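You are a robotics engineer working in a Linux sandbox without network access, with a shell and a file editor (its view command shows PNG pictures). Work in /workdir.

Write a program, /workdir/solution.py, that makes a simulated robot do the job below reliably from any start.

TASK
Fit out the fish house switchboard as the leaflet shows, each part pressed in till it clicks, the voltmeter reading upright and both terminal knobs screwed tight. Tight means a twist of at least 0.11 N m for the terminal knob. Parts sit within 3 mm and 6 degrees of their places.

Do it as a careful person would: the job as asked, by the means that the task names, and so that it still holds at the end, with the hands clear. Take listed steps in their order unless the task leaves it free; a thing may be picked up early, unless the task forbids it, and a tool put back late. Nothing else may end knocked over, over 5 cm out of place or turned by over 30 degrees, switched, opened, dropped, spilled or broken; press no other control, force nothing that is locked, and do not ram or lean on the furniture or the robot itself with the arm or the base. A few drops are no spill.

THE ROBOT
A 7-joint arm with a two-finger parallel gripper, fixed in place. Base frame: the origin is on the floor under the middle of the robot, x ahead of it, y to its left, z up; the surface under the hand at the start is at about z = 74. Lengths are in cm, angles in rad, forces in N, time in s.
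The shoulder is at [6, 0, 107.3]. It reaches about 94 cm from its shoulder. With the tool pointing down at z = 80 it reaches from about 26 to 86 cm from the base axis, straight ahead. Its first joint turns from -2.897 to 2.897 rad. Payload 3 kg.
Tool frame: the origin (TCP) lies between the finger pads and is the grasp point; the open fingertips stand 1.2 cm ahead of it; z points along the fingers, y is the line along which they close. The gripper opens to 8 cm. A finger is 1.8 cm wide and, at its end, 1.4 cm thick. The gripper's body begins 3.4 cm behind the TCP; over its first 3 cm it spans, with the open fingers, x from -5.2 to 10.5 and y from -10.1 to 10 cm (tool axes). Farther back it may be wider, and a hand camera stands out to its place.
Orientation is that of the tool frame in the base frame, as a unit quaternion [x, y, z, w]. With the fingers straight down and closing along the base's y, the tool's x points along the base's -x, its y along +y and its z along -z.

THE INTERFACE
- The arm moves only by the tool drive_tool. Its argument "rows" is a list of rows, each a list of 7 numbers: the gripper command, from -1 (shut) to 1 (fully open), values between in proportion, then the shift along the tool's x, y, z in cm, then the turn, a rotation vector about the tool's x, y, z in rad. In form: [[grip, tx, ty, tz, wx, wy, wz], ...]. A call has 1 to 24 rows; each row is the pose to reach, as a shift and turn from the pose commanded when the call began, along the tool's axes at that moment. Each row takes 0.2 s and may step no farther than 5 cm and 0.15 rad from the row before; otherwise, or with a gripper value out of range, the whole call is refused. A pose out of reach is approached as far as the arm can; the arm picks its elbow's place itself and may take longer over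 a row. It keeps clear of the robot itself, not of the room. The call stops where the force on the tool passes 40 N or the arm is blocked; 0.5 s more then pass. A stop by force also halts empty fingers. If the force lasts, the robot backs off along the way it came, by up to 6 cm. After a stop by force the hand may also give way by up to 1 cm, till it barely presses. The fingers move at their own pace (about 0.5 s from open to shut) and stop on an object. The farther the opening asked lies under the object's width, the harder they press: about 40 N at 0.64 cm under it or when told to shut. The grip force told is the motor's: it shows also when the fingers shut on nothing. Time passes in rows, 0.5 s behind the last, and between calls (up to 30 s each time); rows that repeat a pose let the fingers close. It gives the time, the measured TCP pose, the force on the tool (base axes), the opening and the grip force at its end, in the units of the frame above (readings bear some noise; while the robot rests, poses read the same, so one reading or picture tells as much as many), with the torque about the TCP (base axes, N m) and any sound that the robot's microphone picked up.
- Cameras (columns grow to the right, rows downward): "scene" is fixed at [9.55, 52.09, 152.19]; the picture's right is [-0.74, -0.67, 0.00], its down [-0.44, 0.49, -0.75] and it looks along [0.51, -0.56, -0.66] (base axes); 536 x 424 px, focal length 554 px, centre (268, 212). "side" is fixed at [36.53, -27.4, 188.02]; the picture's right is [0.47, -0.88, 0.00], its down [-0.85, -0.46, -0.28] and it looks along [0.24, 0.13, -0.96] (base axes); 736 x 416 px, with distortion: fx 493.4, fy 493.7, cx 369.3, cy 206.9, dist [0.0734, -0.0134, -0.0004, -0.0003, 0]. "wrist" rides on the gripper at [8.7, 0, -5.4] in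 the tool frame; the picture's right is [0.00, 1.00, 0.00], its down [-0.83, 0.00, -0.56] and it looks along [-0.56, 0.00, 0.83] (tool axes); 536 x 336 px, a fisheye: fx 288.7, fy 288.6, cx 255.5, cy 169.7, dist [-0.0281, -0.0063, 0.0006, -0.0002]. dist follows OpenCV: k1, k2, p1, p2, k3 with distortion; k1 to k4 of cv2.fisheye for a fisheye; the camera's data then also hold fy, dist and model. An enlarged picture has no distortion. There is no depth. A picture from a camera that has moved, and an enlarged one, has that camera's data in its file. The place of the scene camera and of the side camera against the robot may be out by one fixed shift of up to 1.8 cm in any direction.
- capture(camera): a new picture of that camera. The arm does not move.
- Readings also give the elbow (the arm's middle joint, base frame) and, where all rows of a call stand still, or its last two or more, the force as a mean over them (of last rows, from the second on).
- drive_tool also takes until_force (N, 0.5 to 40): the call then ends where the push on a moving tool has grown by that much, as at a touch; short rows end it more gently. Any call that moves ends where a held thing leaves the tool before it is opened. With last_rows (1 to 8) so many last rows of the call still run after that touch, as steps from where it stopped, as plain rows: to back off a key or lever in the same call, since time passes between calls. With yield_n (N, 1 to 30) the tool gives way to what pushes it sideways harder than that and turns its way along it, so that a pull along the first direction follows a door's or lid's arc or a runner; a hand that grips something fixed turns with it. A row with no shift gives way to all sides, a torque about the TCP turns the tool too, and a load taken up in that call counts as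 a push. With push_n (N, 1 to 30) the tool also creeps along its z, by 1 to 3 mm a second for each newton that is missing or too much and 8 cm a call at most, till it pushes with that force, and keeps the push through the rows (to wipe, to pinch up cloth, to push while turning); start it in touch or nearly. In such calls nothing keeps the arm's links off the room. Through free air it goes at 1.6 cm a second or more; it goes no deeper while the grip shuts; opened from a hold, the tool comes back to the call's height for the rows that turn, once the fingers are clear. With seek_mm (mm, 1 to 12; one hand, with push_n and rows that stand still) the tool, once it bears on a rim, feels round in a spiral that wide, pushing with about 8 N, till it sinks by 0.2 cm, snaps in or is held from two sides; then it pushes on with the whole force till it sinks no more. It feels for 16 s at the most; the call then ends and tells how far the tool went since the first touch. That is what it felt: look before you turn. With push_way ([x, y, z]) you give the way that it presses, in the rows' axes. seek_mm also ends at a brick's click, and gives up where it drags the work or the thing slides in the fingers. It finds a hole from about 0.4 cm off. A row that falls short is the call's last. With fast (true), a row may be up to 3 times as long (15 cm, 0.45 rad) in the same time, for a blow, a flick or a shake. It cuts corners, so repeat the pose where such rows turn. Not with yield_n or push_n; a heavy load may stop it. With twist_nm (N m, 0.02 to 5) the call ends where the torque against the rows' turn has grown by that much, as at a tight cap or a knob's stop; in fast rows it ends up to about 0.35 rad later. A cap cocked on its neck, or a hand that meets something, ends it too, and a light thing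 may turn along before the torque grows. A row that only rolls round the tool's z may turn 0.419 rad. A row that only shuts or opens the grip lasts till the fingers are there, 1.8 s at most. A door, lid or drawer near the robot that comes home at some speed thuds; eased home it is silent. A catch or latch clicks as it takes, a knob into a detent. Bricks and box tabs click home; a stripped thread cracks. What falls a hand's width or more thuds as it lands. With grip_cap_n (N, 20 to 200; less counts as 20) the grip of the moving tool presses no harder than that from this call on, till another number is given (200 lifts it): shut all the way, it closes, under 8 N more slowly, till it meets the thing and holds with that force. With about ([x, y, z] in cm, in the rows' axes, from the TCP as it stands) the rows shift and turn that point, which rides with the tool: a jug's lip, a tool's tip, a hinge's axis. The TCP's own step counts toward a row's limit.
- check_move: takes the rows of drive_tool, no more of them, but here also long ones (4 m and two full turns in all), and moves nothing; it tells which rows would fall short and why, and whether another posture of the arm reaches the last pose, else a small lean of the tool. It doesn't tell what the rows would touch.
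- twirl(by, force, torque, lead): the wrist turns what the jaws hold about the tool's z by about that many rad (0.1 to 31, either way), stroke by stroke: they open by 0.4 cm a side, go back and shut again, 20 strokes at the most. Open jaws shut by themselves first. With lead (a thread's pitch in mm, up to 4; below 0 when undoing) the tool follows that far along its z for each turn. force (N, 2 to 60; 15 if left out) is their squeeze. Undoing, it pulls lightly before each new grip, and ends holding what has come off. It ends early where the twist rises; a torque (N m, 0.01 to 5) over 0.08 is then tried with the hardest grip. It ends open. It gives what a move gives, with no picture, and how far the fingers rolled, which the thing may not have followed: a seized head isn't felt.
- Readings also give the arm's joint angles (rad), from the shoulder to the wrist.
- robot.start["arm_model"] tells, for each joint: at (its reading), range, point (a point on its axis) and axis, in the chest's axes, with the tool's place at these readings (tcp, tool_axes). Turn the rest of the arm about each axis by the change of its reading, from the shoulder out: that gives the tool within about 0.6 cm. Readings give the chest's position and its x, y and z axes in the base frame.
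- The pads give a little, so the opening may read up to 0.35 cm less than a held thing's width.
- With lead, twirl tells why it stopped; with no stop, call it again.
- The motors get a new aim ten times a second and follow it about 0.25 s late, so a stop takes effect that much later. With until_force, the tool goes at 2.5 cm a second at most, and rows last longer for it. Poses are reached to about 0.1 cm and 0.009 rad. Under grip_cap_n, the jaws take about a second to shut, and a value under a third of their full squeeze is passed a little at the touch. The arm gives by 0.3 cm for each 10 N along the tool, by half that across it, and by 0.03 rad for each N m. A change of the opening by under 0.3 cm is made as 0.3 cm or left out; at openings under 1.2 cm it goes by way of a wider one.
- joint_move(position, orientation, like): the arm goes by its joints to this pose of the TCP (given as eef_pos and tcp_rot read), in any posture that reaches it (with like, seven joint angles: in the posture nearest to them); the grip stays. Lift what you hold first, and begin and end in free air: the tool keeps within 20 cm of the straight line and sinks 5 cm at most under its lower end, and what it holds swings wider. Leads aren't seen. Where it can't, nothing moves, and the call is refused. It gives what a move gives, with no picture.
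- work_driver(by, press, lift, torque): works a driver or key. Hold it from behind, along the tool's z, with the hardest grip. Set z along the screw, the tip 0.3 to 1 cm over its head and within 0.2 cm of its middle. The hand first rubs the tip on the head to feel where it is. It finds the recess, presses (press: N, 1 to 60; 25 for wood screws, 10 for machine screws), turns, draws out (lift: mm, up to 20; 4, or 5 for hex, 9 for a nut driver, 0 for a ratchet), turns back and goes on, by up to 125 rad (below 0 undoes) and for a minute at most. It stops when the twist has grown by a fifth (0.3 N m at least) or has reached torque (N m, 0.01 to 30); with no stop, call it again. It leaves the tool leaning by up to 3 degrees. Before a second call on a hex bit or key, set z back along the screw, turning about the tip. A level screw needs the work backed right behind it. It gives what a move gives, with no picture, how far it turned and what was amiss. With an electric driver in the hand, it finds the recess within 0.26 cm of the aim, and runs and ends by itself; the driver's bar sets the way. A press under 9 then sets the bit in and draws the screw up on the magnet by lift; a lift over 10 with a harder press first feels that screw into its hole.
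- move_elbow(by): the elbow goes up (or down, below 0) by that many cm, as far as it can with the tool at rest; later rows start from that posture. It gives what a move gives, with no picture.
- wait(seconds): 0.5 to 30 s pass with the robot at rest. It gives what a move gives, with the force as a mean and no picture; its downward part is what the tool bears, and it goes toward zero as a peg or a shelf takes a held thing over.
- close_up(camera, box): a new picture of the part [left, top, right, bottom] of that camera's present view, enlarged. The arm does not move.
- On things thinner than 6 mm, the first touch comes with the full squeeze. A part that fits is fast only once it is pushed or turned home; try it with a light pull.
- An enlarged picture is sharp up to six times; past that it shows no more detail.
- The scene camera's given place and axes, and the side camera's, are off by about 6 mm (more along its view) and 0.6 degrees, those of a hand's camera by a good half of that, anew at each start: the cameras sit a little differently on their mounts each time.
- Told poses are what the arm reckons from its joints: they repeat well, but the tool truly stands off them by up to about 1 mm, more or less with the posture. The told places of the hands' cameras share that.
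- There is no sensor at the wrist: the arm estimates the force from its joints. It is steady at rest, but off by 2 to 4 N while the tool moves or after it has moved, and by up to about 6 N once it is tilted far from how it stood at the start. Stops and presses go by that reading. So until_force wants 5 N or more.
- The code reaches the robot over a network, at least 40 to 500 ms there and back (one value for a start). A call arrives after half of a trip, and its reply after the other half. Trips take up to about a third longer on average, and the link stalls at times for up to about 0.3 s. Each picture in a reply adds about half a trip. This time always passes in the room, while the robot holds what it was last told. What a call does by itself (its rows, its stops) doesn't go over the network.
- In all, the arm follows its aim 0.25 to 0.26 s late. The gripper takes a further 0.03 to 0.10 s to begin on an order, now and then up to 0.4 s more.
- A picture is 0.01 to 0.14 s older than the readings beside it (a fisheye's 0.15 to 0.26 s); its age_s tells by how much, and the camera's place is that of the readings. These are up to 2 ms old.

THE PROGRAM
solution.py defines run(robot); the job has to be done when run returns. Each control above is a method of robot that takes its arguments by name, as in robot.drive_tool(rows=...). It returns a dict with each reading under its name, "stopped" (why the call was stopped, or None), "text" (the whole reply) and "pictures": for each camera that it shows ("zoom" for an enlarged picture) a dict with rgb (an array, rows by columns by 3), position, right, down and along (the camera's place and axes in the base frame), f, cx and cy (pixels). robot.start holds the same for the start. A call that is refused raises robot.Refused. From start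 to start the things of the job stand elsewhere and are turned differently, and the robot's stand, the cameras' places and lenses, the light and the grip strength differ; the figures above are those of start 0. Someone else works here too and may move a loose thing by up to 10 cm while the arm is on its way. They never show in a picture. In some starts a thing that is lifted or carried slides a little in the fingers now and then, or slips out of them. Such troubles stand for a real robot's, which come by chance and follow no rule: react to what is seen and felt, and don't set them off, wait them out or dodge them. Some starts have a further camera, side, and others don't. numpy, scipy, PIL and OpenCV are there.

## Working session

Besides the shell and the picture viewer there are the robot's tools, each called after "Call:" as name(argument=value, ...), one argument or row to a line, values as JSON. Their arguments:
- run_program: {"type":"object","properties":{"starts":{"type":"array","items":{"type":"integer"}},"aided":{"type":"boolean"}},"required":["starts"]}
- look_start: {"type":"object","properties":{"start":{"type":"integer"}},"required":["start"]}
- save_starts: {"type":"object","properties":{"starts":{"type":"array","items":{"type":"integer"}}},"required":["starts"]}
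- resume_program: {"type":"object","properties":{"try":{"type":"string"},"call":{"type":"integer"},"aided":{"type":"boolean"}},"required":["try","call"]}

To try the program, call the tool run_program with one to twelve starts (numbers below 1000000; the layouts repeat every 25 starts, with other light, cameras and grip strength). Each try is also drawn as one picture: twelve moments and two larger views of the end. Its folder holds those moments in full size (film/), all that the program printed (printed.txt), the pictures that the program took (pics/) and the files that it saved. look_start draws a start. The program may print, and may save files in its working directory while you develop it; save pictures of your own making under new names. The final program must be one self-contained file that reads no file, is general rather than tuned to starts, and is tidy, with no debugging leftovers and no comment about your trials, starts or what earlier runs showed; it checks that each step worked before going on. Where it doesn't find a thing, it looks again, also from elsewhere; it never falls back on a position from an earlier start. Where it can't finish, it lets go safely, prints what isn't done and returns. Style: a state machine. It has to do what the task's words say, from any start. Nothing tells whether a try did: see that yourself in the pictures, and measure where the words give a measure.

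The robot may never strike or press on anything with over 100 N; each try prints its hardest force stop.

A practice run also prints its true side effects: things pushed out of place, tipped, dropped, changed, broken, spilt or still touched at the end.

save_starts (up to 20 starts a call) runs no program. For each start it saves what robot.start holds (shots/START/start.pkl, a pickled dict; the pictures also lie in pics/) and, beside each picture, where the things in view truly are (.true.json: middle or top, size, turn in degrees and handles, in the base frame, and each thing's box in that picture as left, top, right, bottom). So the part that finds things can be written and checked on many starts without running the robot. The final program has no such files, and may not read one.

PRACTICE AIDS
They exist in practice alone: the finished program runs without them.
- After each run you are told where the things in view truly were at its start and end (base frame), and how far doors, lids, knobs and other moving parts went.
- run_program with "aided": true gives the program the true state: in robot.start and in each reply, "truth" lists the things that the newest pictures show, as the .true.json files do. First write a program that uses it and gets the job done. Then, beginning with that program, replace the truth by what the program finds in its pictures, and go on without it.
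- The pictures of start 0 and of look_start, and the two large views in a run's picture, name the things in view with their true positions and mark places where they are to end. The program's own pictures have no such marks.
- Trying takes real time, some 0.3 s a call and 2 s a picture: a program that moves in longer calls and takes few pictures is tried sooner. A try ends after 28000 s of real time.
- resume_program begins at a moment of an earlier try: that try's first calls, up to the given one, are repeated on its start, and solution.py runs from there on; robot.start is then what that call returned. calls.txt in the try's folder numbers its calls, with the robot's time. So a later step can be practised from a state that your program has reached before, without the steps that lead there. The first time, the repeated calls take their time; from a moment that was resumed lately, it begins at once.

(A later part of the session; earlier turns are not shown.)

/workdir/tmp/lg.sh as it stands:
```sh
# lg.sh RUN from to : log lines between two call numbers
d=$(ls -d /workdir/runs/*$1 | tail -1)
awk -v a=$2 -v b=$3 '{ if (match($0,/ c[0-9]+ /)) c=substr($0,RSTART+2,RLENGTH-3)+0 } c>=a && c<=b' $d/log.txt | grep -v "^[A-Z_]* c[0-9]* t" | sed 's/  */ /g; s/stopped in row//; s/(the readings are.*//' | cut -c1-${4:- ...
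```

```bash
cd /workdir && cat src/g_finding.py src/f_room.py
```

```text
# ---------------------------------------------------------------- finding things

SURE = 0.72


def find_board(view, bench):
    """The board's pose in a wide picture, or None."""
    middle = view.on_level(view.centre - (0, 0.1 * view.f), bench + BOARD_HEIGHT)[0]
    attitudes = [pose(middle[2] * Z) @ turn(Z, yaw) for yaw in range(0, 360, 6)]
    match = best_of(search(view, [solid for solid in BOARD if solid.radius > 1], attitudes, middle, 36, 0.6))
    board, fit = refine(BOARD, [view], match.pose, on_a_level(1, 5, 0.5), 1.0, spacing=0.3)
    return board if fit.support > 0.55 and fit.length > 100 else None


def calibrate(lens, room, views, reach, height_spread):
    """Fits the camera's seating and the board's pose together, and tells how well they agree with the pictures."""
    seating, board = lens.seating, room.board
    fit = align(BOARD, views, lambda x, view: inverse(view.told @ seating @ nudge(x[:6])) @ about(board, (0, 0, 0), x[6:]),
                [0.6] * 3 + [0.012] * 3 + on_a_level(1, 3, height_spread), reach, spacing=0.25)
    lens.seating, room.board = seating @ nudge(fit.values[:6]), about(board, (0, 0, 0), fit.values[6:])
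    return fit.support


def find_leaflet(view, room):
    """The leaflet's pose behind the board, or None."""
    attitudes = [pose(room.bench * Z) @ turn(Z, heading(room.board[:3, 0]) + yaw) for yaw in range(-24, 25, 3)]
    match = best_of(search(view, LEAFLET_FOOT, attitudes, room.on_bench(0, 20), 20, 0.6,
                           hidden_by=moved(BOARD, room.board)))
    leaflet, fit = refine(LEAFLET, [view], match.pose, on_a_level(1, 3), 1.0, spacing=0.4)
    return leaflet if fit.support > 0.5 and fit.length > 25 else None


def find_rack(view, room):
    """The likeliest pose of the rack, which is told from the bench only by its slits, of which one may be hidden."""
    step, middle = 0.15, view.on_level(view.centre, room.bench + RACK_HEIGHT)[0]
    rgb, shown = view.flatten(middle, 30, step, room.fixtures())
    timber = cv2.blur(tones_of(rgb)[..., 0] * shown, (21, 21)) > 0.75
    slits = cv2.morphologyEx(np.log(rgb.sum(2) + 30), cv2.MORPH_BLACKHAT, np.ones((5, 5), np.uint8))
    slits = cv2.dilate(slits, np.ones((3, 3), np.uint8)) * timber
    best = Match(0.08, 0, None)
    for yaw in range(0, 180, 2):
        marks = apply(turn(Z, yaw), [(x + dx, y, 0) for x, y in RACK_SLOTS for dx in (-0.5, 0, 0.5)])
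        shown = np.array([np.roll(slits, -np.round(mark[1::-1] / step).astype(int), (0, 1)) for mark in marks])
        scores = np.partition(shown.reshape(len(RACK_SLOTS), 3, *slits.shape).min(1), 1, axis=0)[:2].mean(0)
        _, score, _, where = cv2.minMaxLoc(cv2.blur(scores, (3, 3)))
        if score > best.score:
            best = Match(score, 0, pose(middle + (*(np.array(where) - len(scores) // 2) * step, 0)) @ turn(Z, yaw))
    return best.pose


def foreign_pixels(view, room):
    """Which pixels look at the bench from near enough, and which of those show something else."""
    pixels = np.indices(view.shape)[::-1].reshape(2, -1).T
    spots = view.on_level(pixels, room.bench)
    near = np.linalg.norm(spots - view.eye, axis=1) < min(55, 2.2 * (view.eye[2] - room.bench))
    within = (np.abs(apply(inverse(room.board), spots)[:, :2]) < BENCH_HALF).all(1)
    looked = (near & within).reshape(view.shape) & view.open_pixels(s for s in room.fixtures() if s.paint != "timber")
    looked = ndimage.binary_erosion(looked, iterations=3)
    return looked, looked & ndimage.binary_opening(tones_of(view.colours())[..., 0] < 0.5, np.ones((3, 3)))


def blobs(view, mask, level):
    """The middle and the radius of each patch of the mask that is large enough for a part."""
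    labels, count = ndimage.label(ndimage.binary_closing(mask, iterations=2))
    found = []
    for label in range(1, count + 1):
        spots = view.on_level(np.argwhere(labels == label)[:, ::-1], level)
        middle = spots.mean(0)
        if len(spots) * (np.linalg.norm(middle - view.eye) / view.f) ** 2 > 0.4:
            found.append((middle, np.linalg.norm(spots - middle, axis=1).max()))
    return found


def in_plain_view(view, middle, radius):
    """Whether a patch is seen steeply enough, with room round it that neither the hand nor the frame cuts off."""
    ring = view.project(middle + (radius + 0.6) * np.array([X, Y, -X, -Y, 0 * X])).astype(int)
    return (angle_between(view.eye - middle, Z) < 46 and ring.min() >= 0 and ring.max() < min(view.shape)
            and ring[-1, 1] > view.centre[1] - 0.7 * view.f and view.open_pixels()[ring[:, 1], ring[:, 0]].all())


def marks_of(kind):
    """Points spread over the dark prints on a part's face."""
    marks = []
    for solid in kind.solids:
        if solid.paint in ("ink", "red print"):
            a, b, c, d = solid.points[4:]
            marks += [a + along * (d - a) + across * (b - a + along * (c - d - b + a))
                      for along in np.linspace(0.1, 0.9, 5) for across in (0.25, 0.5, 0.75)]
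    return np.array(marks)


def turned_to_marks(view, kind, guess):
    """A round part's pose, turned about its axis till its prints lie on the darkest spots."""
    marks = marks_of(kind)
    if not kind.is_round or not len(marks) or angle_between(guess[:3, 2], view.eye - guess[:3, 3]) > 70:
        return guess
    turns = [guess @ turn(Z, yaw) for yaw in range(0, kind.repeat, 2)]
    where = view.project(np.array([apply(turned, marks) for turned in turns])).astype(np.float32)
    return turns[np.log(cv2.remap(view.colours(1.5)[..., 1], where, None, cv2.INTER_LINEAR) + 8).sum(1).argmin()]


def right_way_round(view, kind, guess):
    """A pose turned end for end where need be. A knob has a dark hole in its foot, and a cover dark letters on its top."""
    slant = angle_between(guess[:3, 2], view.eye - apply(guess, kind.middle))
    if abs(slant - 90) < 20:
        return guess
    spots = [[(x, y, kind.top * (slant < 90)) for x in np.linspace(-0.6, 0.6, 41)] for y in np.linspace(-0.2, 0.2, 9)]
    where = view.project(apply(guess, np.array(spots))).astype(np.float32)
    light = cv2.remap(view.colours(), where, None, cv2.INTER_LINEAR).max(2) + 4
    on_both_sides = np.minimum(np.maximum.accumulate(light, 1), np.maximum.accumulate(light[:, ::-1], 1)[:, ::-1])
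    dip = np.percentile(light / on_both_sides, 10)
    shows_top = dip < 0.85 if kind.family == "cover" else dip > 0.52
    return guess if shows_top == (slant < 90) else guess @ pose(kind.top * Z) @ UPSIDE_DOWN


def settle(view, kind, guess, spread, reach, others):
    """A part's pose near a guess, and the share of its outline that is found there."""
    turned = right_way_round if kind.family in ("knob", "cover") else turned_to_marks
    for stage in (reach, 0.1):
        guess, fit = refine(kind.solids, [view], turned(view, kind, guess), spread, stage,
                            middle=kind.middle, spacing=kind.radius / 20, blockers=lambda _: others)
    return guess, fit.support * min(1, fit.length / (2 * kind.radius))


def rough_matches(view, kind, middle, reach, level, others):
    """The best few matches of each way in which a kind of part can rest on a level near a point."""
    for rest in kind.rests:
        standing = abs(rest[2, 2]) > 0.9
        attitudes = [pose(level * Z) @ turn(Z, yaw) @ rest for yaw in range(0, (kind.repeat or 1) if standing else 360, 10)]
        centre = view.on_level(view.project(middle), level + 1.3 * apply(rest, kind.middle)[2])[0]
        matches = search(view, kind.solids, attitudes, centre, max(reach, 0.8 * kind.radius),
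                         max(0.06, kind.radius / 25), hidden_by=others)
        scores = np.array([match.score for match in matches])
        peaks = np.flatnonzero((scores >= np.roll(scores, 1)) & (scores >= np.roll(scores, -1)))
        yield from (matches[i] for i in peaks[np.argsort(-scores[peaks])][:1 if standing and kind.is_round else 4])


def best_guess(view, guesses, others, may_lean=False):
    """The part that the best of some rough matches settles into, and the share of its outline that is found."""
    best, best_merit = (None, 0.0), 0.0
    for kind, match in sorted(guesses, key=lambda guess: -guess[1].score)[:14]:
        if match.score > max(0.2, best_merit):
            reach = max(0.4, kind.radius / 5) if may_lean else 0.25
            spread = [0.7 * reach] * 2 + [kind.radius / 8, 0.3, 0.3, 0.2] if may_lean else on_a_level(0.3, 10)
            found, support = settle(view, kind, match.pose, spread, reach, others)
            if support > 0.55 and match.score * support ** 2 > best_merit:
                best, best_merit = (Part(kind, found), support), match.score * support ** 2
    return best


def recognise(view, room, middle, reach, kinds, others):
    """The part that best explains what shows near a point, or None. It may lean on one of the other solids."""
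    guesses = []
    for level in room.levels_at(view, middle):
        higher = [solid for solid in others if solid.points[:, 2].max() > level + 0.7]
        areas = view.flat_tones(middle, reach + 1, 0.1, higher).sum((0, 1)) * 0.1 ** 2
        guesses += [(kind, match) for kind in kinds if areas[TONES.index(kind.colour)] > 0.25
                    for match in rough_matches(view, kind, middle, reach, level, higher)
                    if match.share > 0.4 and room.bears(Part(kind, match.pose))]
    part, support = best_guess(view, guesses, others)
    if support < SURE and others:
        leaning_part, better = best_guess(view, guesses, others, may_lean=True)
        if better > SURE + 0.08 and Blocks(others).gaps_to(Blocks(leaning_part.hull), np.eye(4)[None])[0] < 0.2:
            return leaning_part
    return part if support >= SURE or not room.is_over_board(middle) else None


def centred(held, kind, width):
    """A part's pose in the tool's frame, once the jaws have pushed it to their middle and squared it up."""
    if width is None:
        return held
    across = Y if kind.is_round else max((side * held[:3, axis] for axis in (0, 1) for side in (1, -1)), key=Y.__matmul__)
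    middle = apply(held, kind.middle)
    squared = pose(middle) @ nudge(np.r_[0, 0, 0, np.cross(across, Y)]) @ pose(-middle) @ held
    return pose(-middle[1] * Y) @ squared


def seen_in_hand(view, kind, expected):
    """The pose of the part that the jaws hold, in the tool's frame, and the share of its outline that is found.

    Where it doesn't show as expected, it is also looked for as if it had slid down between the pads.
    """
    to_camera, down = inverse(view.camera) @ view.tool, -view.tool[2, :3] * (1, 0, 1)
    spread = [0.15, 0.05, 0.3, 0.01, 0.06, 0.1 if kind.is_round else 0.01]
    best, best_support = expected, 0.0
    for slide in np.arange(0, LONGEST_SLIDE, 0.35):
        held = pose(slide * down) @ expected
        for reach in (0.3, 0.1):
            fit = align(kind.solids, [view], lambda values, _: to_camera @ about(held, kind.middle, values), spread,
                        reach, spacing=kind.radius / 25)
            held = about(held, kind.middle, fit.values)
        if not slide or fit.support > max(best_support + 0.15, SURE):
            best, best_support = held, fit.support
        if best_support > 0.8:
            break
    return best, best_support


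# ---------------------------------------------------------------- the room

@dataclass(eq=False)
class Part:
    kind: Kind
    pose: np.ndarray

    @property
    def middle(self):
        return apply(self.pose, self.kind.middle)

    @property
    def slant(self):
        return angle_between(self.pose[:3, 2], Z)

    @property
    def floor(self):
        return apply(self.pose, self.kind.points)[:, 2].min()

    @property
    def is_at_rest(self):
        return any(abs(self.slant - angle_between(rest[:3, 2], Z)) < 4 for rest in self.kind.rests)

    @property
    def hull(self):
        return moved(self.kind.hull, self.pose)

    @property
    def solids(self):
        return moved(self.kind.solids, self.pose)


@dataclass
class Room:
    """What is known of the bench and of all that is on it."""
    board: np.ndarray
    leaflet: np.ndarray = None
    rack: np.ndarray = None
    loose: list = field(default_factory=list)
    fitted: list = field(default_factory=list)

    @property
    def bench(self):
        return self.board[2, 3] - BOARD_HEIGHT

    def on_bench(self, x, y, height=0.0):
        return np.array([*apply(self.board, (x, y, 0))[:2], self.bench + height])

    def is_over_board(self, point):
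        x, y, z = apply(inverse(self.board), point)
        return abs(x) < BOARD_SIZE[0] / 2 and abs(y) < BOARD_SIZE[1] / 2 and z > -0.5

    def is_in_slot(self, part):
        slots = [] if self.rack is None else apply(self.rack, [(*slot, 0) for slot in RACK_SLOTS])
        return (part.kind.family == "fuse" and part.slant < 25
                and any(np.linalg.norm(slot - part.pose[:3, 3]) < 0.5 for slot in slots))

    def bears(self, part):
        """Whether the part would rest on what is under it, and not fall through a hole."""
        drop = cast(self.fixtures(), part.middle + 50 * Z, -Z[None])[1][0] - 50
        under = max(self.bench, part.middle[2] - drop)
        to_hole = np.linalg.norm(apply(inverse(self.board), part.middle)[:2] - (ROUND_HOLES + ROCKER_HOLES), axis=1).min()
        falls = part.kind.radius < 1.5 and to_hole < 0.9 and under < self.board[2, 3] + 2 * RIM_HEIGHT
        return (abs(part.floor - under) < 0.4 and not falls) or self.is_in_slot(part)

    def levels_at(self, view, point):
        """The heights on which a thing may rest that shows at this point."""
        if self.is_over_board(point):
            return ([self.board[2, 3], self.board[2, 3] + SOCKET_HEIGHT]
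                    + [part.floor + COVER.top for part in self.fitted if part.kind is COVER])
        rack_top = self.bench + RACK_HEIGHT
        over = view.on_level(view.project(point), rack_top)
        near_rack = self.rack is not None and (np.abs(apply(inverse(self.rack), over)) < np.add(RACK_SIZE, 3)[[0, 1, 1]] / 2).all()
        return [self.bench] + [rack_top, rack_top - FUSES["red"].depth] * bool(near_rack)

    def fixtures(self):
        """All that stays where it is. Till the leaflet is found, it is taken to stand right behind the board."""
        guesses = [self.board @ pose((x, 12, -BOARD_HEIGHT)) for x in (-12, 12)]
        solids = moved(BOARD, self.board)
        for leaflet in guesses if self.leaflet is None else [self.leaflet]:
            solids += moved(LEAFLET + EASEL, leaflet)
        solids += [] if self.rack is None else moved(RACK, self.rack)
        return solids + [solid for part in self.fitted for solid in part.hull]

    def obstacles(self, without=()):
        loose = [solid for part in self.loose if part not in without for solid in part.hull]
        return Blocks(self.fixtures() + moved(WALLS, self.board) + loose)

    def holes(self):
        """The air over the half of the board that has holes in it, into which a small part could fall."""
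        return Blocks([box((COLUMNS[1], 0), (17, 18), 0, 40, "any").moved(self.board)])


# ---------------------------------------------------------------- ways through the room

BODY_BLOCKS, FINGER_BLOCKS = Blocks(HAND_BODY, 0.1), Blocks(fingers(0))
ROLL_SPARE, OVER_PARTS = 0.16, 5.2
LIFTS, BULGES = (0, 2, 4, 7, 11, 16, 23), (0, 6, -6, 12, -12, 20, -20, 30, -30)


class Pilot:
    """Finds poses and paths in which the arm keeps clear of the room."""

    def __init__(self, hand, room):
        self.hand, self.arm, self.room = hand, hand.arm, room

    def hand_gaps(self, tools, openings, world):
        boxes = np.tile(FINGER_BLOCKS.poses, (len(tools), 1, 1, 1))
        boxes[:, :, 1, 3] += np.sign(boxes[:, :, 1, 3]) * np.reshape(openings, (-1, 1)) / 2
        return np.min([world.gaps(tools[:, None] @ boxes, FINGER_BLOCKS.halves), world.gaps_to(BODY_BLOCKS, tools),
                       BODY_BLOCKS.lowest(tools) - self.room.bench + 0.2], 0)

    def links_clear(self, joints, world):
        links, halves = self.arm.links(joints)
        lowest = links[:, 0, 2, 3] - np.abs(links[:, 0, 2, :3]) @ halves[0]
        return (world.gaps(links, halves) > 0.8) & (lowest > self.room.bench + 0.5)

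    def arm_fits(self, tools, world):
        """Whether the arm reaches each pose, with some play left in its wrist and its links clear of the room."""
        joints, reached = self.arm.solve(tools)
        reached &= (joints[:, 6] > self.arm.low[6] + ROLL_SPARE) & (joints[:, 6] < self.arm.high[6] - ROLL_SPARE)
        reached &= (joints[:, 5] > WRIST_BEND + 0.04) & (np.abs(joints[:, 4]) < WRIST_SWIVEL - 0.1)
        return reached & self.links_clear(joints, world)

    def hover(self, tools, load=None):
        """The poses right over these in which the hand and its load pass over any loose part."""
        lowest = np.min([blocks.lowest(tools) for blocks in (FINGER_BLOCKS, BODY_BLOCKS, load) if blocks], 0)
        return poses_from(tools[:, :3, 3] + np.outer(np.maximum(self.room.bench + OVER_PARTS - lowest, 2.5), Z),
                          tools[:, :3, :3])

    def ways_to(self, goal):
        """Lists of stops, each a pose with its joint angles, the shortest list first.

        The first stop lies right over the hand and the last right over the goal. One more may bow the way to a side.
        """
        arm, start = self.arm, self.hand.aim
        tops = min(start[2, 3], goal[2, 3]) + np.array(LIFTS)
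        ups, overs = (np.array([raised(end, max(0, top - end[2, 3])) for top in tops]) for end in (start, goal))
        (firsts, _), (lasts, reached) = arm.solve(ups, self.hand.joints), arm.solve(overs)
        means, aside = (firsts + lasts) / 2, unit(np.cross(Z, (goal - start)[:3, 3]))
        ways = [(LIFTS[i], [(ups[i], firsts[i]), (overs[i], lasts[i])]) for i in np.flatnonzero(reached)]
        halfway = (ups[:, :3, 3] + overs[:, :3, 3]) / 2
        middles = np.concatenate([poses_from(halfway + bulge * aside, arm.forward(means)[0][:, :3, :3]) for bulge in BULGES])
        between, passed = arm.solve(middles, np.tile(means, (len(BULGES), 1)))
        for k in np.flatnonzero(passed & np.tile(reached, len(BULGES))):
            bulge, i = BULGES[k // len(LIFTS)], k % len(LIFTS)
            ways.append((LIFTS[i] + 5 + 0.3 * abs(bulge),
                         [(ups[i], firsts[i]), (middles[k], between[k]), (overs[i], lasts[i])]))
        return [stops for _, stops in sorted(ways, key=lambda way: way[0])]

    def keeps_near_line(self, stops):
        """Whether each swing stays as near to the straight line as the robot asks for."""
        for (start, first), (end, last) in zip(stops, stops[1:]):
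            places = self.arm.forward(np.linspace(first, last, 9))[0][:, :3, 3]
            if (np.linalg.norm(places - np.linspace(start[:3, 3], end[:3, 3], 9), axis=1).max() > 16
                    or places[:, 2].min() < min(start[2, 3], end[2, 3]) - 4):
                return False
        return True

    def route(self, goal, world, load=None, shunned=None):
        """The stops on a short clear way to the goal, or None. The load also keeps out of the shunned blocks."""
        ways, opening = self.ways_to(goal), max(self.hand.opening, self.hand.asked)
        at_ends = self.hand_gaps(np.array([self.hand.aim, goal]), opening, world).min()
        for margin in (1.2, np.clip(at_ends - 0.1, 0.05, 0.4)):
            for stops in ways:
                joints = self.arm.sweep([angles for _, angles in stops])
                tools = self.arm.forward(joints)[0]
                lowest = min(blocks.lowest(tools).min() for blocks in (FINGER_BLOCKS, BODY_BLOCKS, load) if blocks)
                if lowest < self.room.bench + OVER_PARTS - 0.7:
                    continue
                gaps = self.hand_gaps(tools, opening, world)
                if load:
                    gaps = np.minimum(gaps, world.gaps_to(load, tools))
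                if load and shunned and margin > 1:
                    gaps = np.minimum(gaps, shunned.gaps_to(load, tools) + margin)
                if gaps.min() >= margin and self.links_clear(joints, world).all() and self.keeps_near_line(stops):
                    return stops
        return None

    def efforts(self, tools, start=None):
        """How much of a journey it is to each pose, roughly in seconds."""
        start = self.hand.aim if start is None else start
        return (np.abs(self.arm.roll_for(tools) - self.arm.roll_for(start[None])) * 1.5
                + np.arccos(np.clip(tools[:, :3, 2] @ start[:3, 2], -1, 1))
                + np.linalg.norm(tools[:, :3, 3] - start[:3, 3], axis=1) / 22)

    def viewpoints(self, target, distance, facing=None, tilts=(0, 24, 45)):
        """Poses from which the camera looks down on a point, the handiest first."""
        tools, costs = [], []
        for side, tilt in itertools.product(range(0, 360, 30), tilts):
            tool = leaning((0, 0, 0), side + heading(target - self.arm.shoulder), tilt)
            camera = tool @ CAMERA_MOUNT @ turn(X, 10)
            eye = target - distance * camera[:3, 2]
            blocked = cast(self.room.fixtures(), eye, camera[None, :3, 2])[1][0] < distance - 2
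            tools.append(pose(eye - camera[:3, 3]) @ tool)
            costs.append(abs(tilt - 24) / 15 + 20 * blocked + (0 if facing is None else abs(wrapped(side - facing)) / 3))
        tools, world = np.array(tools), self.room.obstacles()
        good = (self.hand_gaps(tools, FULL_OPENING, world) > 2) & self.arm_fits(tools, world)
        order = np.argsort(costs + self.efforts(tools))
        return list(tools[order[good[order]]])
```

```bash
cd /workdir && cat src/b_models.py; sh tmp/lg.sh 040_start109 522 880 160 | grep -E "recognise|look_again|>>" | grep -v "None$" | head
```

```text
# ---------------------------------------------------------------- the things

# The board's frame lies in the middle of its top, x to the right and y up as its print reads.
BOARD_SIZE, BOARD_HEIGHT = (30.0, 19.0), 4.2
COLUMNS, ROUND_ROW, RELAY_ROW, ROCKER_ROW = (-11.5, -5.8, -0.1), 5.8, 0.0, -6.0
FUSE_BLOCK = (9.3, -3.0)
FUSE_SLOTS = [(FUSE_BLOCK[0] + dx, FUSE_BLOCK[1] + dy) for dy in (2.6, 0, -2.6) for dx in (-1.25, 1.25)]
FUSE_COLOURS = ("red", "yellow", "blue", "red", "yellow", "blue")
STUDS = {"red": (6.8, 6.2), "dark": (11.8, 6.2)}
RIM_HEIGHT, SOCKET_HEIGHT, STUD_FOOT, STUD_TOP = 0.2, 1.4, 0.8, 1.7
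ROUND_HOLES = [(x, ROUND_ROW) for x in COLUMNS] + [(COLUMNS[2], RELAY_ROW)]
ROCKER_HOLES = [(x, ROCKER_ROW) for x in COLUMNS]
FOUR = [(a, b) for a in (-1, 1) for b in (-1, 1)]


def board_solids():
    solids = [box((0, 0), BOARD_SIZE, -BOARD_HEIGHT, 0, "grey")]
    solids += [box((side * 16.1, 0), (2.2, 3.0), -BOARD_HEIGHT, 0.7 - BOARD_HEIGHT, "any") for side in (-1, 1)]
    solids += [lathe(at, [(2.0, 0), (2.0, RIM_HEIGHT)], "dark") for at in ROUND_HOLES]
    solids += [box(at, (2.9, 3.9), 0, RIM_HEIGHT, "dark") for at in ROCKER_HOLES]
    for x in COLUMNS[:2]:
        solids.append(box((x, RELAY_ROW), (3.4, 3.4), 0, SOCKET_HEIGHT, "slate"))
        solids += [patch((x + 0.8 * a, RELAY_ROW + 0.8 * b), (0.97, 0.38), SOCKET_HEIGHT, "recess") for a, b in FOUR]
    solids += [box(FUSE_BLOCK, (5.0, 7.8), 0, 0.38, "dark"), box(FUSE_BLOCK, (5.0, 7.8), 0.38, SOCKET_HEIGHT, "white")]
    for (x, y), colour in zip(FUSE_SLOTS, FUSE_COLOURS):
        solids.append(patch((x, y), (1.7, 0.33), SOCKET_HEIGHT, "recess"))
        solids.append(patch((x + np.sign(x - FUSE_BLOCK[0]) * 2.75, y), (1.6, 1.2), 0, colour + " print"))
    for colour, at in STUDS.items():
        solids.append(lathe(at, [(1.09, 0), (1.09, STUD_FOOT - 0.1), (0.99, STUD_FOOT)], colour))
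        solids.append(patch(at, 1.2, STUD_FOOT, "brass"))
        solids.append(lathe(at, [(0.3, STUD_FOOT), (0.3, STUD_TOP)], "any", 12))
    return solids


BOARD = board_solids()

# The rack's frame lies in the middle of its top.
RACK_SIZE, RACK_HEIGHT = (12.8, 7.2), 1.8
RACK_SLOTS = [(x, y) for y in (-1.8, 1.8) for x in (-4.2, 0, 4.2)]
RACK = ([box((0, 0), RACK_SIZE, -RACK_HEIGHT, 0, "timber")]
        + [patch(at, (1.64, 0.17), 0, "slit") for at in RACK_SLOTS])

# The leaflet's frame lies in the middle of its foot, on the bench, y pointing away from its reader.
LEAFLET_SIZE, LEAFLET_LEAN = (42.0, 30.0), 28.0
LEAFLET = [box((0, LEAFLET_SIZE[1] / 2), LEAFLET_SIZE, -0.3, 0, "paper").moved(turn(X, 90 - LEAFLET_LEAN))]
LEAFLET_FOOT = ([box((0, 6), (LEAFLET_SIZE[0], 12), -0.3, 0, "paper").moved(turn(X, 90 - LEAFLET_LEAN))]
                + [box((0, -1.5), (LEAFLET_SIZE[0] + 6, 3), -0.1, 0, "bench")]
                + [box((side * 22.5, 3), (3, 6), -0.1, 0, "bench") for side in (-1, 1)])
EASEL = [box((0, (y + 15) / 2), (LEAFLET_SIZE[0], 15 - y), 0, 1.88 * y, "any") for y in (3, 6, 9, 12)]

# The board is screwed to the middle of its bench. The walls and the shelf keep to these bounds round it.
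BENCH_HALF = (68.0, 40.0)
WALLS = [box((0, 60), (400, 40), -80, 100, "any"), box((88, 0), (40, 400), -80, 100, "any"),
         box((0, 51), (400, 40), 31, 100, "any")]


@dataclass(frozen=True, eq=False)
class Grip:
    """A way to hold a part: the line along which the jaws close, the spot, the width there, and if it bears a push."""
    axis: np.ndarray
    height: float
    width: float
    firm: bool = True


@dataclass(eq=False)
class Kind:
    """A sort of part. Its frame lies in the face that it is seated on, z pointing out of the board.

    It looks the same after a turn of `repeat` degrees. Over its seat, it begins to go in at the height
    `entry` and then sinks freely down to the height `catch`.
    """
    name: str
    family: str
    colour: str
    solids: list
    grips: list
    lying: list
    repeat: int
    entry: float
    catch: float
    points: np.ndarray = field(init=False)
    rests: list = field(init=False)

    def __post_init__(self):
        self.points = np.vstack([solid.points for solid in self.solids if not solid.is_print])
        self.middle = (self.points.min(0) + self.points.max(0)) / 2
        self.radius = np.linalg.norm(self.points - self.middle, axis=1).max()
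        self.depth = -self.points[:, 2].min()
        self.top = self.points[:, 2].max()
        self.hull = [box(self.middle[:2], np.ptp(self.points, axis=0)[:2], -self.depth, self.top, "any")]
        self.is_round = self.family in ("round", "knob")
        self.rests = [self.settled(attitude) for attitude in [np.eye(4)] + self.lying]

    def settled(self, attitude):
        """The pose in which the part, turned like that, rests on z = 0 with its middle over the origin."""
        shift = -apply(attitude, self.middle)
        shift[2] = -apply(attitude, self.points)[:, 2].min()
        return pose(shift) @ attitude


def blade(at, width, length, thickness):
    half, tip = width / 2, 0.12
    outline = [(-half, 0), (-half, tip - length), (tip - half, -length),
               (half - tip, -length), (half, tip - length), (half, 0)]
    return prism(outline, -thickness / 2, thickness / 2, "metal").moved(pose((*at, 0)) @ turn(X, 90))


def all_round(height, width):
    return [Grip(turn(Z, angle)[:3, 0], height, width) for angle in range(0, 180, 15)]


UPSIDE_DOWN = turn(X, 180)


def fuse(colour):
    solids = [box((0, 0), (1.85, 0.46), 0, 1.02, colour, 0.04), box((0, 0), (1.9, 0.5), 1.02, 1.23, colour, 0.04)]
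    solids += [blade((side * 0.465, 0), 0.52, 0.65, 0.065) for side in (-1, 1)]
    return Kind(colour + " fuse", "fuse", colour, solids, [Grip(X, 1.0, 1.88, False), Grip(Y, 0.55, 0.48)],
                [turn(X, 89), turn(Y, 90), UPSIDE_DOWN], 180, 0.65, 0.38)


def relay():
    solids = [box((0, 0), (2.8, 2.8), 0, 2.5, "ivory", 0.12)]
    solids += [blade((0.8 * a, 0.8 * b), 0.63, 1.1, 0.08) for a, b in FOUR]
    solids += [patch((0, side * 1.05), (2.5, 0.2), 2.5, "ink") for side in (-1, 1)]
    grips = [Grip(axis, height, 2.8, firm) for axis in (X, Y) for height, firm in ((1.3, True), (2.1, False))]
    return Kind("relay", "relay", "pale", solids, grips, [turn(Y, 90), turn(X, 90), UPSIDE_DOWN], 180, 1.1, 0.5)


def rocker(colour):
    solids = [box((0, 0), (2.0, 3.02), -1.98, 0, "dark", 0.17), box((0, 0), (2.44, 3.47), 0, 0.9, colour, 0.1)]
    for side in (-1, 1):
        wedge = [(0, 0.9), (side * 1.34, 0.9), (side * 1.34, 1.29), (0, 1.05)]
        solids.append(prism(wedge, -0.96, 0.96, colour).moved(turn(Z, 90) @ turn(X, 90)))
    return Kind(colour + " rocker", "rocker", colour, solids, [Grip(X, 0.5, 2.44), Grip(Y, 0.5, 3.47)],
                [turn(Y, 82.8), turn(X, 82.8), UPSIDE_DOWN], 180, 2.0, 0.7)


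def round_part(name, colour, head_paint, face, repeat):
    solids = [lathe((0, 0), [(1.23, -2.6), (1.41, -2.42), (1.41, 0)], "dark"),
              lathe((0, 0), [(1.8, 0), (1.8, 0.88), (1.68, 1.0)], head_paint)] + face
    lying = [turn(Y, 81.1)] + ([UPSIDE_DOWN] if name != "lamp" else [])
    return Kind(name, "round", colour, solids, all_round(0.5, 3.6), lying, repeat, 2.6, 0.15)


def dial():
    pivot = pose((0, -0.19, 0))
    marks = [patch((0, 0), 3.0, 1.0, "white"),
             prism([(-0.11, -1.18), (0.11, -1.18), (0.21, -0.37), (-0.21, -0.37)], 1.004, 1.008, "ink")]
    marks += [patch((0, 1.22), (0.08, 0.27), 1.004, "ink").moved(pivot @ turn(Z, a)) for a in (-61, -30, 0, 30, 61)]
    return marks + [patch((0, 0.58), (0.09, 1.16), 1.008, "red print").moved(pivot @ turn(Z, 69))]


def knob(colour):
    solids = [lathe((0, 0), [(0.985, 0), (0.985, 1.58), (0.81, 1.79)], colour)]
    name = "red knob" if colour == "red" else "black knob"
    return Kind(name, "knob", colour, solids, all_round(0.85, 2.0), [turn(Y, 90), UPSIDE_DOWN], 0, 0.9, 0.58)


FUSES = {colour: fuse(colour) for colour in ("red", "yellow", "blue")}
ROCKERS = {colour: rocker(colour) for colour in ("green", "blue", "red")}
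KNOBS = {colour: knob(colour) for colour in STUDS}
RELAY = relay()
COVER = Kind("fuse cover", "cover", "pale",
             [box((0, 0), (5.66, 8.45), 0, 2.4, "clear", 0.05), patch((0, 0), (2.8, 1.0), 2.4, "white")],
             [Grip(X, 1.35, 5.66)], [turn(Y, 90), turn(X, 90), UPSIDE_DOWN], 180, 0.8, 0.15)
VOLTMETER = round_part("voltmeter", "pale", "chrome", dial(), 360)
CHARGER = round_part("USB charger", "blue", "blue",
                     [patch((0, side * 0.45), (1.27, 0.48), 1.0, "ink") for side in (-1, 1)], 180)
OUTLET = round_part("power outlet", "dark", "dark",
                    [patch((0, 0), 2.39, 1.0, "metal"), patch((0, 0), 2.08, 1.004, "dark"),
                     patch((0, 0), 0.5, 1.008, "brass")], 0)
LAMP = round_part("lamp", "orange", "orange",
                  [lathe((0, 0), [(1.5 * np.cos(a), 1.0 + 1.12 * np.sin(a)) for a in np.radians([0, 20, 40, 60, 78])],
                         "orange", 24)], 0)

# The leaflet's steps in their order: each part with its place on the board.
STEPS = ([(FUSES[colour], pose((*at, SOCKET_HEIGHT))) for at, colour in zip(FUSE_SLOTS, FUSE_COLOURS)]
         + [(COVER, pose((*FUSE_BLOCK, 0.6)))]
         + [(KNOBS[colour], pose((*at, STUD_FOOT))) for colour, at in STUDS.items()]
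         + [(kind, pose((*at, RIM_HEIGHT))) for kind, at in zip((VOLTMETER, CHARGER, OUTLET, LAMP), ROUND_HOLES)]
         + [(RELAY, pose((x, RELAY_ROW, SOCKET_HEIGHT))) for x in COLUMNS[:2]]
         + [(kind, pose((*at, RIM_HEIGHT))) for kind, at in zip(ROCKERS.values(), ROCKER_HOLES)])
KINDS = list(dict.fromkeys(kind for kind, _ in STEPS))

# The hand, in the tool's frame.
FULL_OPENING, TIP, PAD_HALF, LONGEST_SLIDE = 8.0, 1.2, 0.9, 2.0
CAMERA_MOUNT = pose((8.66, 0, -5.32)) @ turn(Y, -34.16) @ turn(Z, 90)
HAND_BODY = [box((0, 0), (4.0, 20.2), -6.5, -3.4, "any"), box((0, 0), (6.2, 20.4), -12.0, -6.5, "any"),
             box((-4.0, 0), (2.5, 3.6), -9.8, -4.6, "any"), box((0, 0), (9.0, 9.0), -26.0, -12.0, "any"),
             box((0, 0), (2.7, 2.7), -2.6, -0.15, "any").moved(CAMERA_MOUNT),
             box((0, 0), (8.0, 1.8), -0.8, 0.8, "any").moved(pose((5.8, 0, -9.0)) @ turn(Y, -30))]


def fingers(opening, grown=0.0):
    solids = []
    for side in (-1, 1):
        for inner, outer, half, back, front in ((0, 1.45, PAD_HALF, -0.9, TIP), (0.7, 2.7, 1.05, -3.4, -0.9)):
            solids.append(box((0, side * (opening + inner + outer) / 2), np.add((2 * half, outer - inner), 2 * grown),
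                              back - grown, front + grown, "any"))
    return solids


 recognise at [68.59 -2.03 78.23] -> voltmeter [69.69 -0.82 78.86] sl9 y-103
 >> 9 voltmeter [69.69 -0.82 78.86] sl9 y-103 -> board [69.89 -0.53 78.43] tilt 7 width 3.6
 look_again voltmeter [69.69 -0.82 78.86] sl9 y-103 -> None 0.40
 recognise at [68.59 -2.03 78.23] -> voltmeter [69.71 -0.85 78.85] sl9 y-103
 >> 9 voltmeter [69.71 -0.85 78.85] sl9 y-103 -> board [69.89 -0.53 78.43] tilt 7 width 3.6
 look_again voltmeter [69.71 -0.85 78.85] sl9 y-103 -> None 0.29
```

```bash
cd /workdir && cat src/c_vision.py
```

```text
# ---------------------------------------------------------------- colours

WOOD = np.array([170.0, 128.0, 84.0])

# Clusters of colour, once the bench is balanced to WOOD: the middle and the spread of
# log(red / green), log(green / blue) and log(green).
CLUSTERS = [
    ("wood", (0.27, 0.39, 4.85), (0.04, 0.05, 0.28)),
    ("wood", (0.32, 0.44, 4.45), (0.05, 0.06, 0.25)),
    ("red", (1.25, 0.30, 3.90), (0.28, 0.16, 0.40)),
    ("orange", (0.60, 1.25, 4.65), (0.09, 0.42, 0.45)),
    ("yellow", (0.26, 1.45, 5.00), (0.07, 0.38, 0.35)),
    ("green", (-0.65, 0.72, 4.75), (0.32, 0.20, 0.50)),
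    ("blue", (-0.40, -0.44, 4.55), (0.20, 0.15, 0.45)),
    ("dark", (0.10, 0.07, 3.80), (0.08, 0.08, 0.40)),
    ("dark", (0.23, 0.26, 3.60), (0.08, 0.11, 0.35)),
    ("pale", (0.07, 0.08, 5.05), (0.06, 0.07, 0.38)),
    ("pale", (0.16, 0.21, 4.95), (0.05, 0.06, 0.32)),
]
TONES = list(dict.fromkeys(name for name, _, _ in CLUSTERS))

# How well each tone speaks for a paint, from -1 (also for all that are left out) to 1.
SHOWS = {
    "red": {"red": 1, "dark": -0.3, "orange": -0.3},
    "orange": {"orange": 1, "red": 0, "wood": -0.6},
    "yellow": {"yellow": 1, "wood": -0.6},
    "green": {"green": 1, "dark": -0.2},
    "blue": {"blue": 1, "dark": -0.3},
    "dark": {"dark": 1, "pale": -0.2, "wood": -0.7},
    "ink": {"dark": 1, "pale": -0.5, "wood": -0.2},
    "slit": {"dark": 1, "wood": 0},
    "recess": {"dark": 1, "pale": 0, "blue": 0},
    "grey": {"pale": 1, "dark": 0.5},
    "white": {"pale": 1, "dark": -0.5, "wood": -0.6},
    "clear": {"pale": 1, "dark": 0, "wood": -0.6},
    "ivory": {"pale": 1, "wood": -0.15},
    "slate": {"blue": 1, "pale": 0, "dark": 0},
    "metal": {"pale": 1, "dark": 0.2, "wood": -0.1},
    "chrome": {"pale": 0.3, "dark": 0.2, "wood": 0, "orange": -0.5},
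    "brass": {"yellow": 1, "orange": 1, "wood": 0.3, "pale": 0},
    "timber": {"wood": 0},
    "bench": {tone: 0 for tone in TONES} | {"wood": 1, "pale": -1},
    "paper": {tone: 0.3 for tone in TONES} | {"pale": 1, "wood": -1},
    "any": {tone: 0 for tone in TONES},
}
SHOWS |= {colour + " print": {colour: 1, "pale": 0, "dark": 0, "wood": 0} for colour in ("red", "yellow", "blue")}
EVIDENCE = {paint: np.array([tones.get(tone, -1) for tone in TONES], np.float32) for paint, tones in SHOWS.items()}


def tones_of(rgb):
    """Each tone's share of every pixel."""
    logs = np.log(rgb + 8.0, dtype=np.float32)
    traits = np.stack([logs[..., 0] - logs[..., 1], logs[..., 1] - logs[..., 2], logs[..., 1]], -1)
    shares = np.zeros((*rgb.shape[:-1], len(TONES)), np.float32)
    for tone, middle, spread in CLUSTERS:
        off = (((traits - np.float32(middle)) / np.float32(spread)) ** 2).sum(-1)
        shares[..., TONES.index(tone)] += (1 + off / 12) ** -7.5 / np.prod(spread)
    return shares / (shares.sum(-1, keepdims=True) + 1e-30)


def bench_balance(rgb):
    """The gains that bring the bench in this picture to WOOD."""
    pixels = rgb.reshape(-1, 3)[::7].astype(float) + 1
    warm = pixels[(pixels[:, 0] > 1.35 * pixels[:, 2]) & (pixels[:, 1] > 50)]
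    return WOOD / np.median(warm if len(warm) > 100 else pixels, 0)


# ---------------------------------------------------------------- pictures

@dataclass
class Lens:
    """What is learnt about the wrist camera: how it truly sits on its mount, and its colour gains."""
    seating: np.ndarray = field(default_factory=lambda: np.eye(4))
    gains: np.ndarray = field(default_factory=lambda: np.ones(3))


class View:
    """An enlarged wrist picture with its camera."""

    def __init__(self, picture, lens, opening):
        self.raw, self.lens, self.opening = picture["rgb"], lens, opening
        self.f, self.centre = picture["f"], np.array([picture["cx"], picture["cy"]]) - 0.5
        axes = Rotation.from_matrix(np.c_[picture["right"], picture["down"], picture["along"]]).as_matrix()
        self.told = pose(picture["position"], axes)
        self.tool = self.told @ inverse(CAMERA_MOUNT)
        self.shape = self.raw.shape[:2]

    @property
    def camera(self):
        return self.told @ self.lens.seating

    @property
    def eye(self):
        return self.camera[:3, 3]

    @cached_property
    def balanced(self):
        """The picture with the bench brought to WOOD. Overexposed red is told from the other two colours."""
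        rgb = self.raw.astype(np.float32) * np.float32(self.lens.gains)
        likely = rgb[..., 1] * np.clip(rgb[..., 1] / (rgb[..., 2] + 1), 1, 1.45) ** 0.65
        rgb[..., 0] = np.maximum(rgb[..., 0], likely * (self.raw[..., 0] > 246))
        sample = rgb[::8, ::8]
        wood = tones_of(sample)[..., 0] > 0.8
        return rgb * np.float32(np.clip(WOOD[1] / np.median(sample[wood, 1]), 0.7, 1.4) if wood.mean() > 0.25 else 1)

    def colours(self, blur=0.7):
        return cv2.GaussianBlur(self.balanced, (0, 0), blur)

    def pixels_of(self, seen):
        """Pixels of points that are given in the camera's frame."""
        return seen[..., :2] / np.maximum(seen[..., 2:], 0.5) * self.f + self.centre

    def project(self, points):
        return self.pixels_of(apply(inverse(self.camera), points))

    def on_level(self, pixels, height):
        rays = np.c_[(np.atleast_2d(pixels) - self.centre) / self.f, np.ones(len(np.atleast_2d(pixels)))]
        rays = rays @ self.camera[:3, :3].T
        return self.eye + rays * ((height - self.eye[2]) / np.minimum(rays[:, 2], -1e-3))[:, None]

    def hand(self, grown=0.1):
        return moved(fingers(self.opening, grown), self.tool)

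    def shadow_of(self, solids):
        """The pixels that the solids cover."""
        mask = np.zeros(self.shape, np.uint8)
        for solid in solids:
            if not solid.is_print:
                fill(mask, self.project(solid.points), 1)
        return mask > 0

    def open_pixels(self, hidden_by=()):
        """The pixels that show neither the hand nor the given solids."""
        mask = ~self.shadow_of(self.hand(0.4) + list(hidden_by))
        mask[max(0, int(self.centre[1] + 0.68 * self.f)):] = False
        return mask

    def flatten(self, middle, half, step, hidden_by=()):
        """The colours as they lie on the level plane round a point (rows along y), and where they show."""
        offsets = (np.arange(2 * int(half / step) + 1) - int(half / step)) * step
        points = middle + np.stack([*np.meshgrid(offsets, offsets), np.zeros((len(offsets),) * 2)], -1)
        where = self.project(points).astype(np.float32)
        blur = max(0.5, 0.35 * step * self.f / np.linalg.norm(middle - self.eye))
        rgb = cv2.remap(self.colours(blur), where, None, cv2.INTER_LINEAR)
        return rgb, cv2.remap(self.open_pixels(hidden_by).astype(np.uint8), where, None, cv2.INTER_NEAREST)

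    def flat_tones(self, middle, half, step, hidden_by=()):
        rgb, shown = self.flatten(middle, half, step, hidden_by)
        return tones_of(rgb) * shown[..., None]


def fill(canvas, pixels, value):
    corners = cv2.convexHull(np.round(np.clip(pixels, -2e4, 2e4) * 8).astype(np.int32))
    cv2.fillConvexPoly(canvas, corners, value, shift=3)


def back_to_front(solids, eye):
    """The order in which to paint solids that are stacked along their frame's z."""
    order = sorted(range(len(solids)), key=lambda i: -abs(solids[i].middle[2] - eye[2]))
    return [i for i in order if not solids[i].is_print or solids[i].normals[-1] @ eye > solids[i].offsets[-1]]


# ---------------------------------------------------------------- rough search

@dataclass
class Match:
    score: float
    share: float
    pose: np.ndarray


def search(view, solids, attitudes, middle, reach, step, hidden_by=()):
    """Slides each attitude of a shape over the level plane round a point.

    An attitude is the shape's pose with that point's x and y taken as zero. Returns the best match
    of each, scored by the colours and edges that speak for it and by their share of the whole.
    """
    corners = np.vstack([solid.points for solid in solids])
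    starts = np.cumsum([0] + [len(solid.points) for solid in solids])
    under, farthest = pose((middle[0], middle[1], 0)), 3 * np.linalg.norm(corners, axis=1).max()
    flat = []
    for attitude in attitudes:
        rays = apply(under @ attitude, corners) - view.eye
        spots = view.eye + rays * ((middle[2] - view.eye[2]) / np.minimum(rays[:, 2:], -1e-3)) - middle
        flat.append(np.clip(spots[:, :2], -farthest, farthest) / step)
    size, slide = int(np.abs(flat).max()) + 2, int(reach / step)
    rgb, shown = view.flatten(middle, (size + slide + 0.5) * step, step, hidden_by)
    tones, root = tones_of(rgb) * shown[..., None], np.sqrt(rgb + 20)
    slopes = np.linalg.norm(np.concatenate(np.gradient(root, axis=(0, 1)), 2), axis=2) / root.mean(2)
    edges = 2 * (np.minimum(slopes / 0.05, 1) - 0.35) * cv2.erode(shown, np.ones((3, 3), np.uint8))
    paints = list(dict.fromkeys(solid.paint for solid in solids))
    evidence = [np.ascontiguousarray(tones @ EVIDENCE[paint]) for paint in paints]
    matches = []
    for attitude, pixels in zip(attitudes, flat):
        stencil = np.zeros((2 * size + 1,) * 2, np.uint8)
        for i in back_to_front(solids, apply(inverse(under @ attitude), view.eye)):
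            fill(stencil, pixels[starts[i]:starts[i + 1]] + size, paints.index(solids[i].paint) + 1)
        borders = cv2.morphologyEx(stencil, cv2.MORPH_GRADIENT, cv2.getStructuringElement(cv2.MORPH_CROSS, (3, 3))) > 0
        scores, whole = cv2.matchTemplate(edges, borders.astype(np.float32), cv2.TM_CCORR), borders.sum() + 1
        for k, paint in enumerate(paints):
            mask = (stencil == k + 1).astype(np.float32)
            scores += cv2.matchTemplate(evidence[k], mask, cv2.TM_CCORR)
            whole += mask.sum() * EVIDENCE[paint].max()
        _, best, _, where = cv2.minMaxLoc(scores)
        shift = (np.array(where) - len(scores) // 2) * step
        matches.append(Match(best * step ** 2, best / whole, pose((*shift, 0)) @ under @ attitude))
    return matches


def best_of(matches):
    return max(matches, key=lambda match: match.score)


# ---------------------------------------------------------------- fine fit to edges

def outline(solids, eye, spacing, blockers=()):
    """Points on the edges that show from the eye, with outward normals and the paint inside them."""
    points, normals, owners = [], [], []
    for k, solid in enumerate(solids):
        facing = solid.normals @ eye > solid.offsets
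        edges = solid.edges
        edges = edges[:len(edges) * facing[-1]] if solid.is_print else edges[facing[edges[:, 2]] != facing[edges[:, 3]]]
        first, run = solid.points[edges[:, 0]], solid.points[edges[:, 1]] - solid.points[edges[:, 0]]
        lengths = np.linalg.norm(run, axis=1)
        if lengths.sum() < spacing:
            continue
        marks = np.arange(spacing / 2, lengths.sum(), spacing)
        edge = np.searchsorted(np.cumsum(lengths), marks)
        left = np.cumsum(lengths)[edge] - marks
        keep = np.minimum(left, lengths[edge] - left) >= solid.fillet
        edge, left = edge[keep], left[keep]
        out = unit(np.cross(run[edge], first[edge] - eye))
        out *= np.sign(((first[edge] - solid.middle) * out).sum(1))[:, None]
        corner = sum(np.abs((out * solid.normals[edges[edge, side]]).sum(1)) for side in (2, 3)) - 1
        points.append(first[edge] + run[edge] * (1 - left / lengths[edge])[:, None])
        normals.append(np.c_[out, solid.fillet * corner])
        owners.append(np.full(len(edge), k))
    if not points:
        return np.zeros((0, 3)), np.zeros((0, 3)), np.zeros(0, str)
    points, normals, owners = np.vstack(points), np.vstack(normals), np.concatenate(owners)
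    normals, rounding = normals[:, :3], normals[:, 3:]
    everything = list(solids) + list(blockers)
    paints = np.array([solid.paint for solid in solids] + ["any"] * len(blockers) + ["nothing"])
    inside, _ = cast(everything, eye, unit(points - 0.015 * normals - eye))
    outside, behind = cast(everything, eye, unit(points + 0.04 * normals - eye))
    covered = (paints[outside] == "any") & (behind < np.linalg.norm(points - eye, axis=1) + 0.5)
    keep = (inside == owners) & (paints[outside] != paints[owners]) & (paints[owners] != "any") & ~covered
    return (points - normals * rounding)[keep], normals[keep], paints[owners[keep]]


def find_edges(colours, pixels, normals, paints, reach):
    """For each point, how far along its normal the likeliest edge lies, and how clear it is (0 to 1)."""
    steps = np.arange(-reach - 3, reach + 3.5)
    line = pixels[:, None] + steps[None, :, None] * normals[:, None]
    aside = normals[:, None, ::-1] * (-1.5, 1.5)
    profile = sum(cv2.remap(colours, (line + k * aside).astype(np.float32), None, cv2.INTER_LINEAR,
                            borderMode=cv2.BORDER_REPLICATE) for k in (-1, 0, 1)) / 3
    root = np.sqrt(profile + 20)
    slope = np.linalg.norm(root[:, 2:] - root[:, :-2], axis=2) / root[:, 1:-1].mean(2)
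    fits = (tones_of(profile) * np.array([EVIDENCE[paint] for paint in paints])[:, None]).sum(2)
    drop = np.clip(fits[:, :-6] - fits[:, 6:], -0.2, 1)
    before, here, after = slope[:, 1:-3], slope[:, 2:-2], slope[:, 3:-1]
    steps = steps[3:-3]
    merit = np.minimum(here, 0.5) * (0.3 + drop) * np.exp(-0.5 * (steps / reach) ** 2)
    merit *= (here >= before) & (here >= after)
    rows, k = np.arange(len(pixels)), merit.argmax(1)
    a, b, c = before[rows, k], here[rows, k], after[rows, k]
    offsets = steps[k] + np.clip(0.5 * (a - c) / np.minimum(a - 2 * b + c, -1e-6), -0.5, 0.5)
    return offsets, np.clip((b - 0.015) / 0.06, 0, 1) * (merit[rows, k] > 0)


@dataclass
class Fit:
    values: np.ndarray
    support: float
    length: float
    doubt: np.ndarray


def align(solids, views, place, spread, reach, spacing=0.1, blockers=lambda view: ()):
    """Lays a shape's edges on those of the pictures.

    place(values, view) gives the shape's pose in a view's camera; the values start at zero and are
    expected to stay within their spread. The fit tells what share of the outline found an edge, how
    long that outline is and how uncertain each value remains.
    """
    spread = np.asarray(spread, float)
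    values = np.zeros(len(spread))
    pictures = [view.colours() for view in views]
    in_front = [moved(view.hand() + list(blockers(view)), inverse(view.camera)) for view in views]
    support, length, doubt = 0.0, 0.0, spread
    for stage in np.geomspace(reach, 0.04, 3 + int(np.log2(reach / 0.04))):
        slopes, misses, weights, grains = [], [], [], []
        for view, colours, front in zip(views, pictures, in_front):
            seen = place(values, view)
            points, normals, paints = outline(solids, inverse(seen)[:3, 3], spacing, moved(front, inverse(seen)))
            ahead = apply(seen, points)
            pixels = view.pixels_of(ahead)
            shown = ((pixels > 3) & (pixels < np.array(view.shape[::-1]) - 4)).all(1) & (ahead[:, 2] > 2)
            shown &= ahead[:, 1] < 0.7 * ahead[:, 2]
            if shown.sum() < 3:
                continue
            points, normals, paints, pixels = points[shown], normals[shown], paints[shown], pixels[shown]
            normals = unit(view.pixels_of(apply(seen, points + 0.01 * normals)) - pixels)
            grain = np.median(ahead[shown, 2]) / view.f
            offsets, clearness = find_edges(colours, pixels, normals, paints, max(2, round(stage / grain)))
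            shifts = [view.pixels_of(apply(place(values + 1e-5 * one, view), points)) - pixels
                      for one in np.eye(len(values))]
            slopes.append((np.array(shifts) * normals).sum(2).T * grain / 1e-5)
            misses.append(offsets * grain)
            weights.append(clearness)
            grains.append(np.full(len(offsets), max(0.6 * grain, 0.012)))
        if not slopes:
            return Fit(values, 0.0, 0.0, spread)
        slopes, misses, weights, grains = (np.concatenate(part) for part in (slopes, misses, weights, grains))
        change = np.zeros(len(values))
        for _ in range(6):
            trust = weights * spacing / (2 * grains) ** 2
            trust = trust / (1 + ((misses - slopes @ change) / np.maximum(grains, stage / 3)) ** 2)
            normal = slopes.T @ (slopes * trust[:, None]) + np.diag(spread ** -2)
            change = np.linalg.solve(normal, slopes.T @ (trust * misses) - values / spread ** 2)
        values = values + change
        support = np.mean(weights * (np.abs(misses - slopes @ change) < 2.5 * grains))
        length, doubt = len(misses) * spacing, np.sqrt(np.diag(np.linalg.inv(normal)))
    return Fit(values, support, length, doubt)


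def about(guess, middle, values):
    """The guess, shifted and turned about a point of it along the base's axes."""
    pivot = pose(apply(guess, middle))
    return pivot @ nudge(values) @ inverse(pivot) @ guess


def refine(solids, views, guess, spread, reach, middle=(0, 0, 0), **options):
    """The pose near the guess that fits the pictures best, and the fit."""
    fit = align(solids, views, lambda values, view: inverse(view.camera) @ about(guess, middle, values),
                spread, reach, **options)
    return about(guess, middle, fit.values), fit


def on_a_level(shift, degrees, height=0.03):
    """The spread of a pose that is free only to slide and turn on what it rests on."""
    return [shift, shift, height, 0.002, 0.002, np.radians(degrees)]
```

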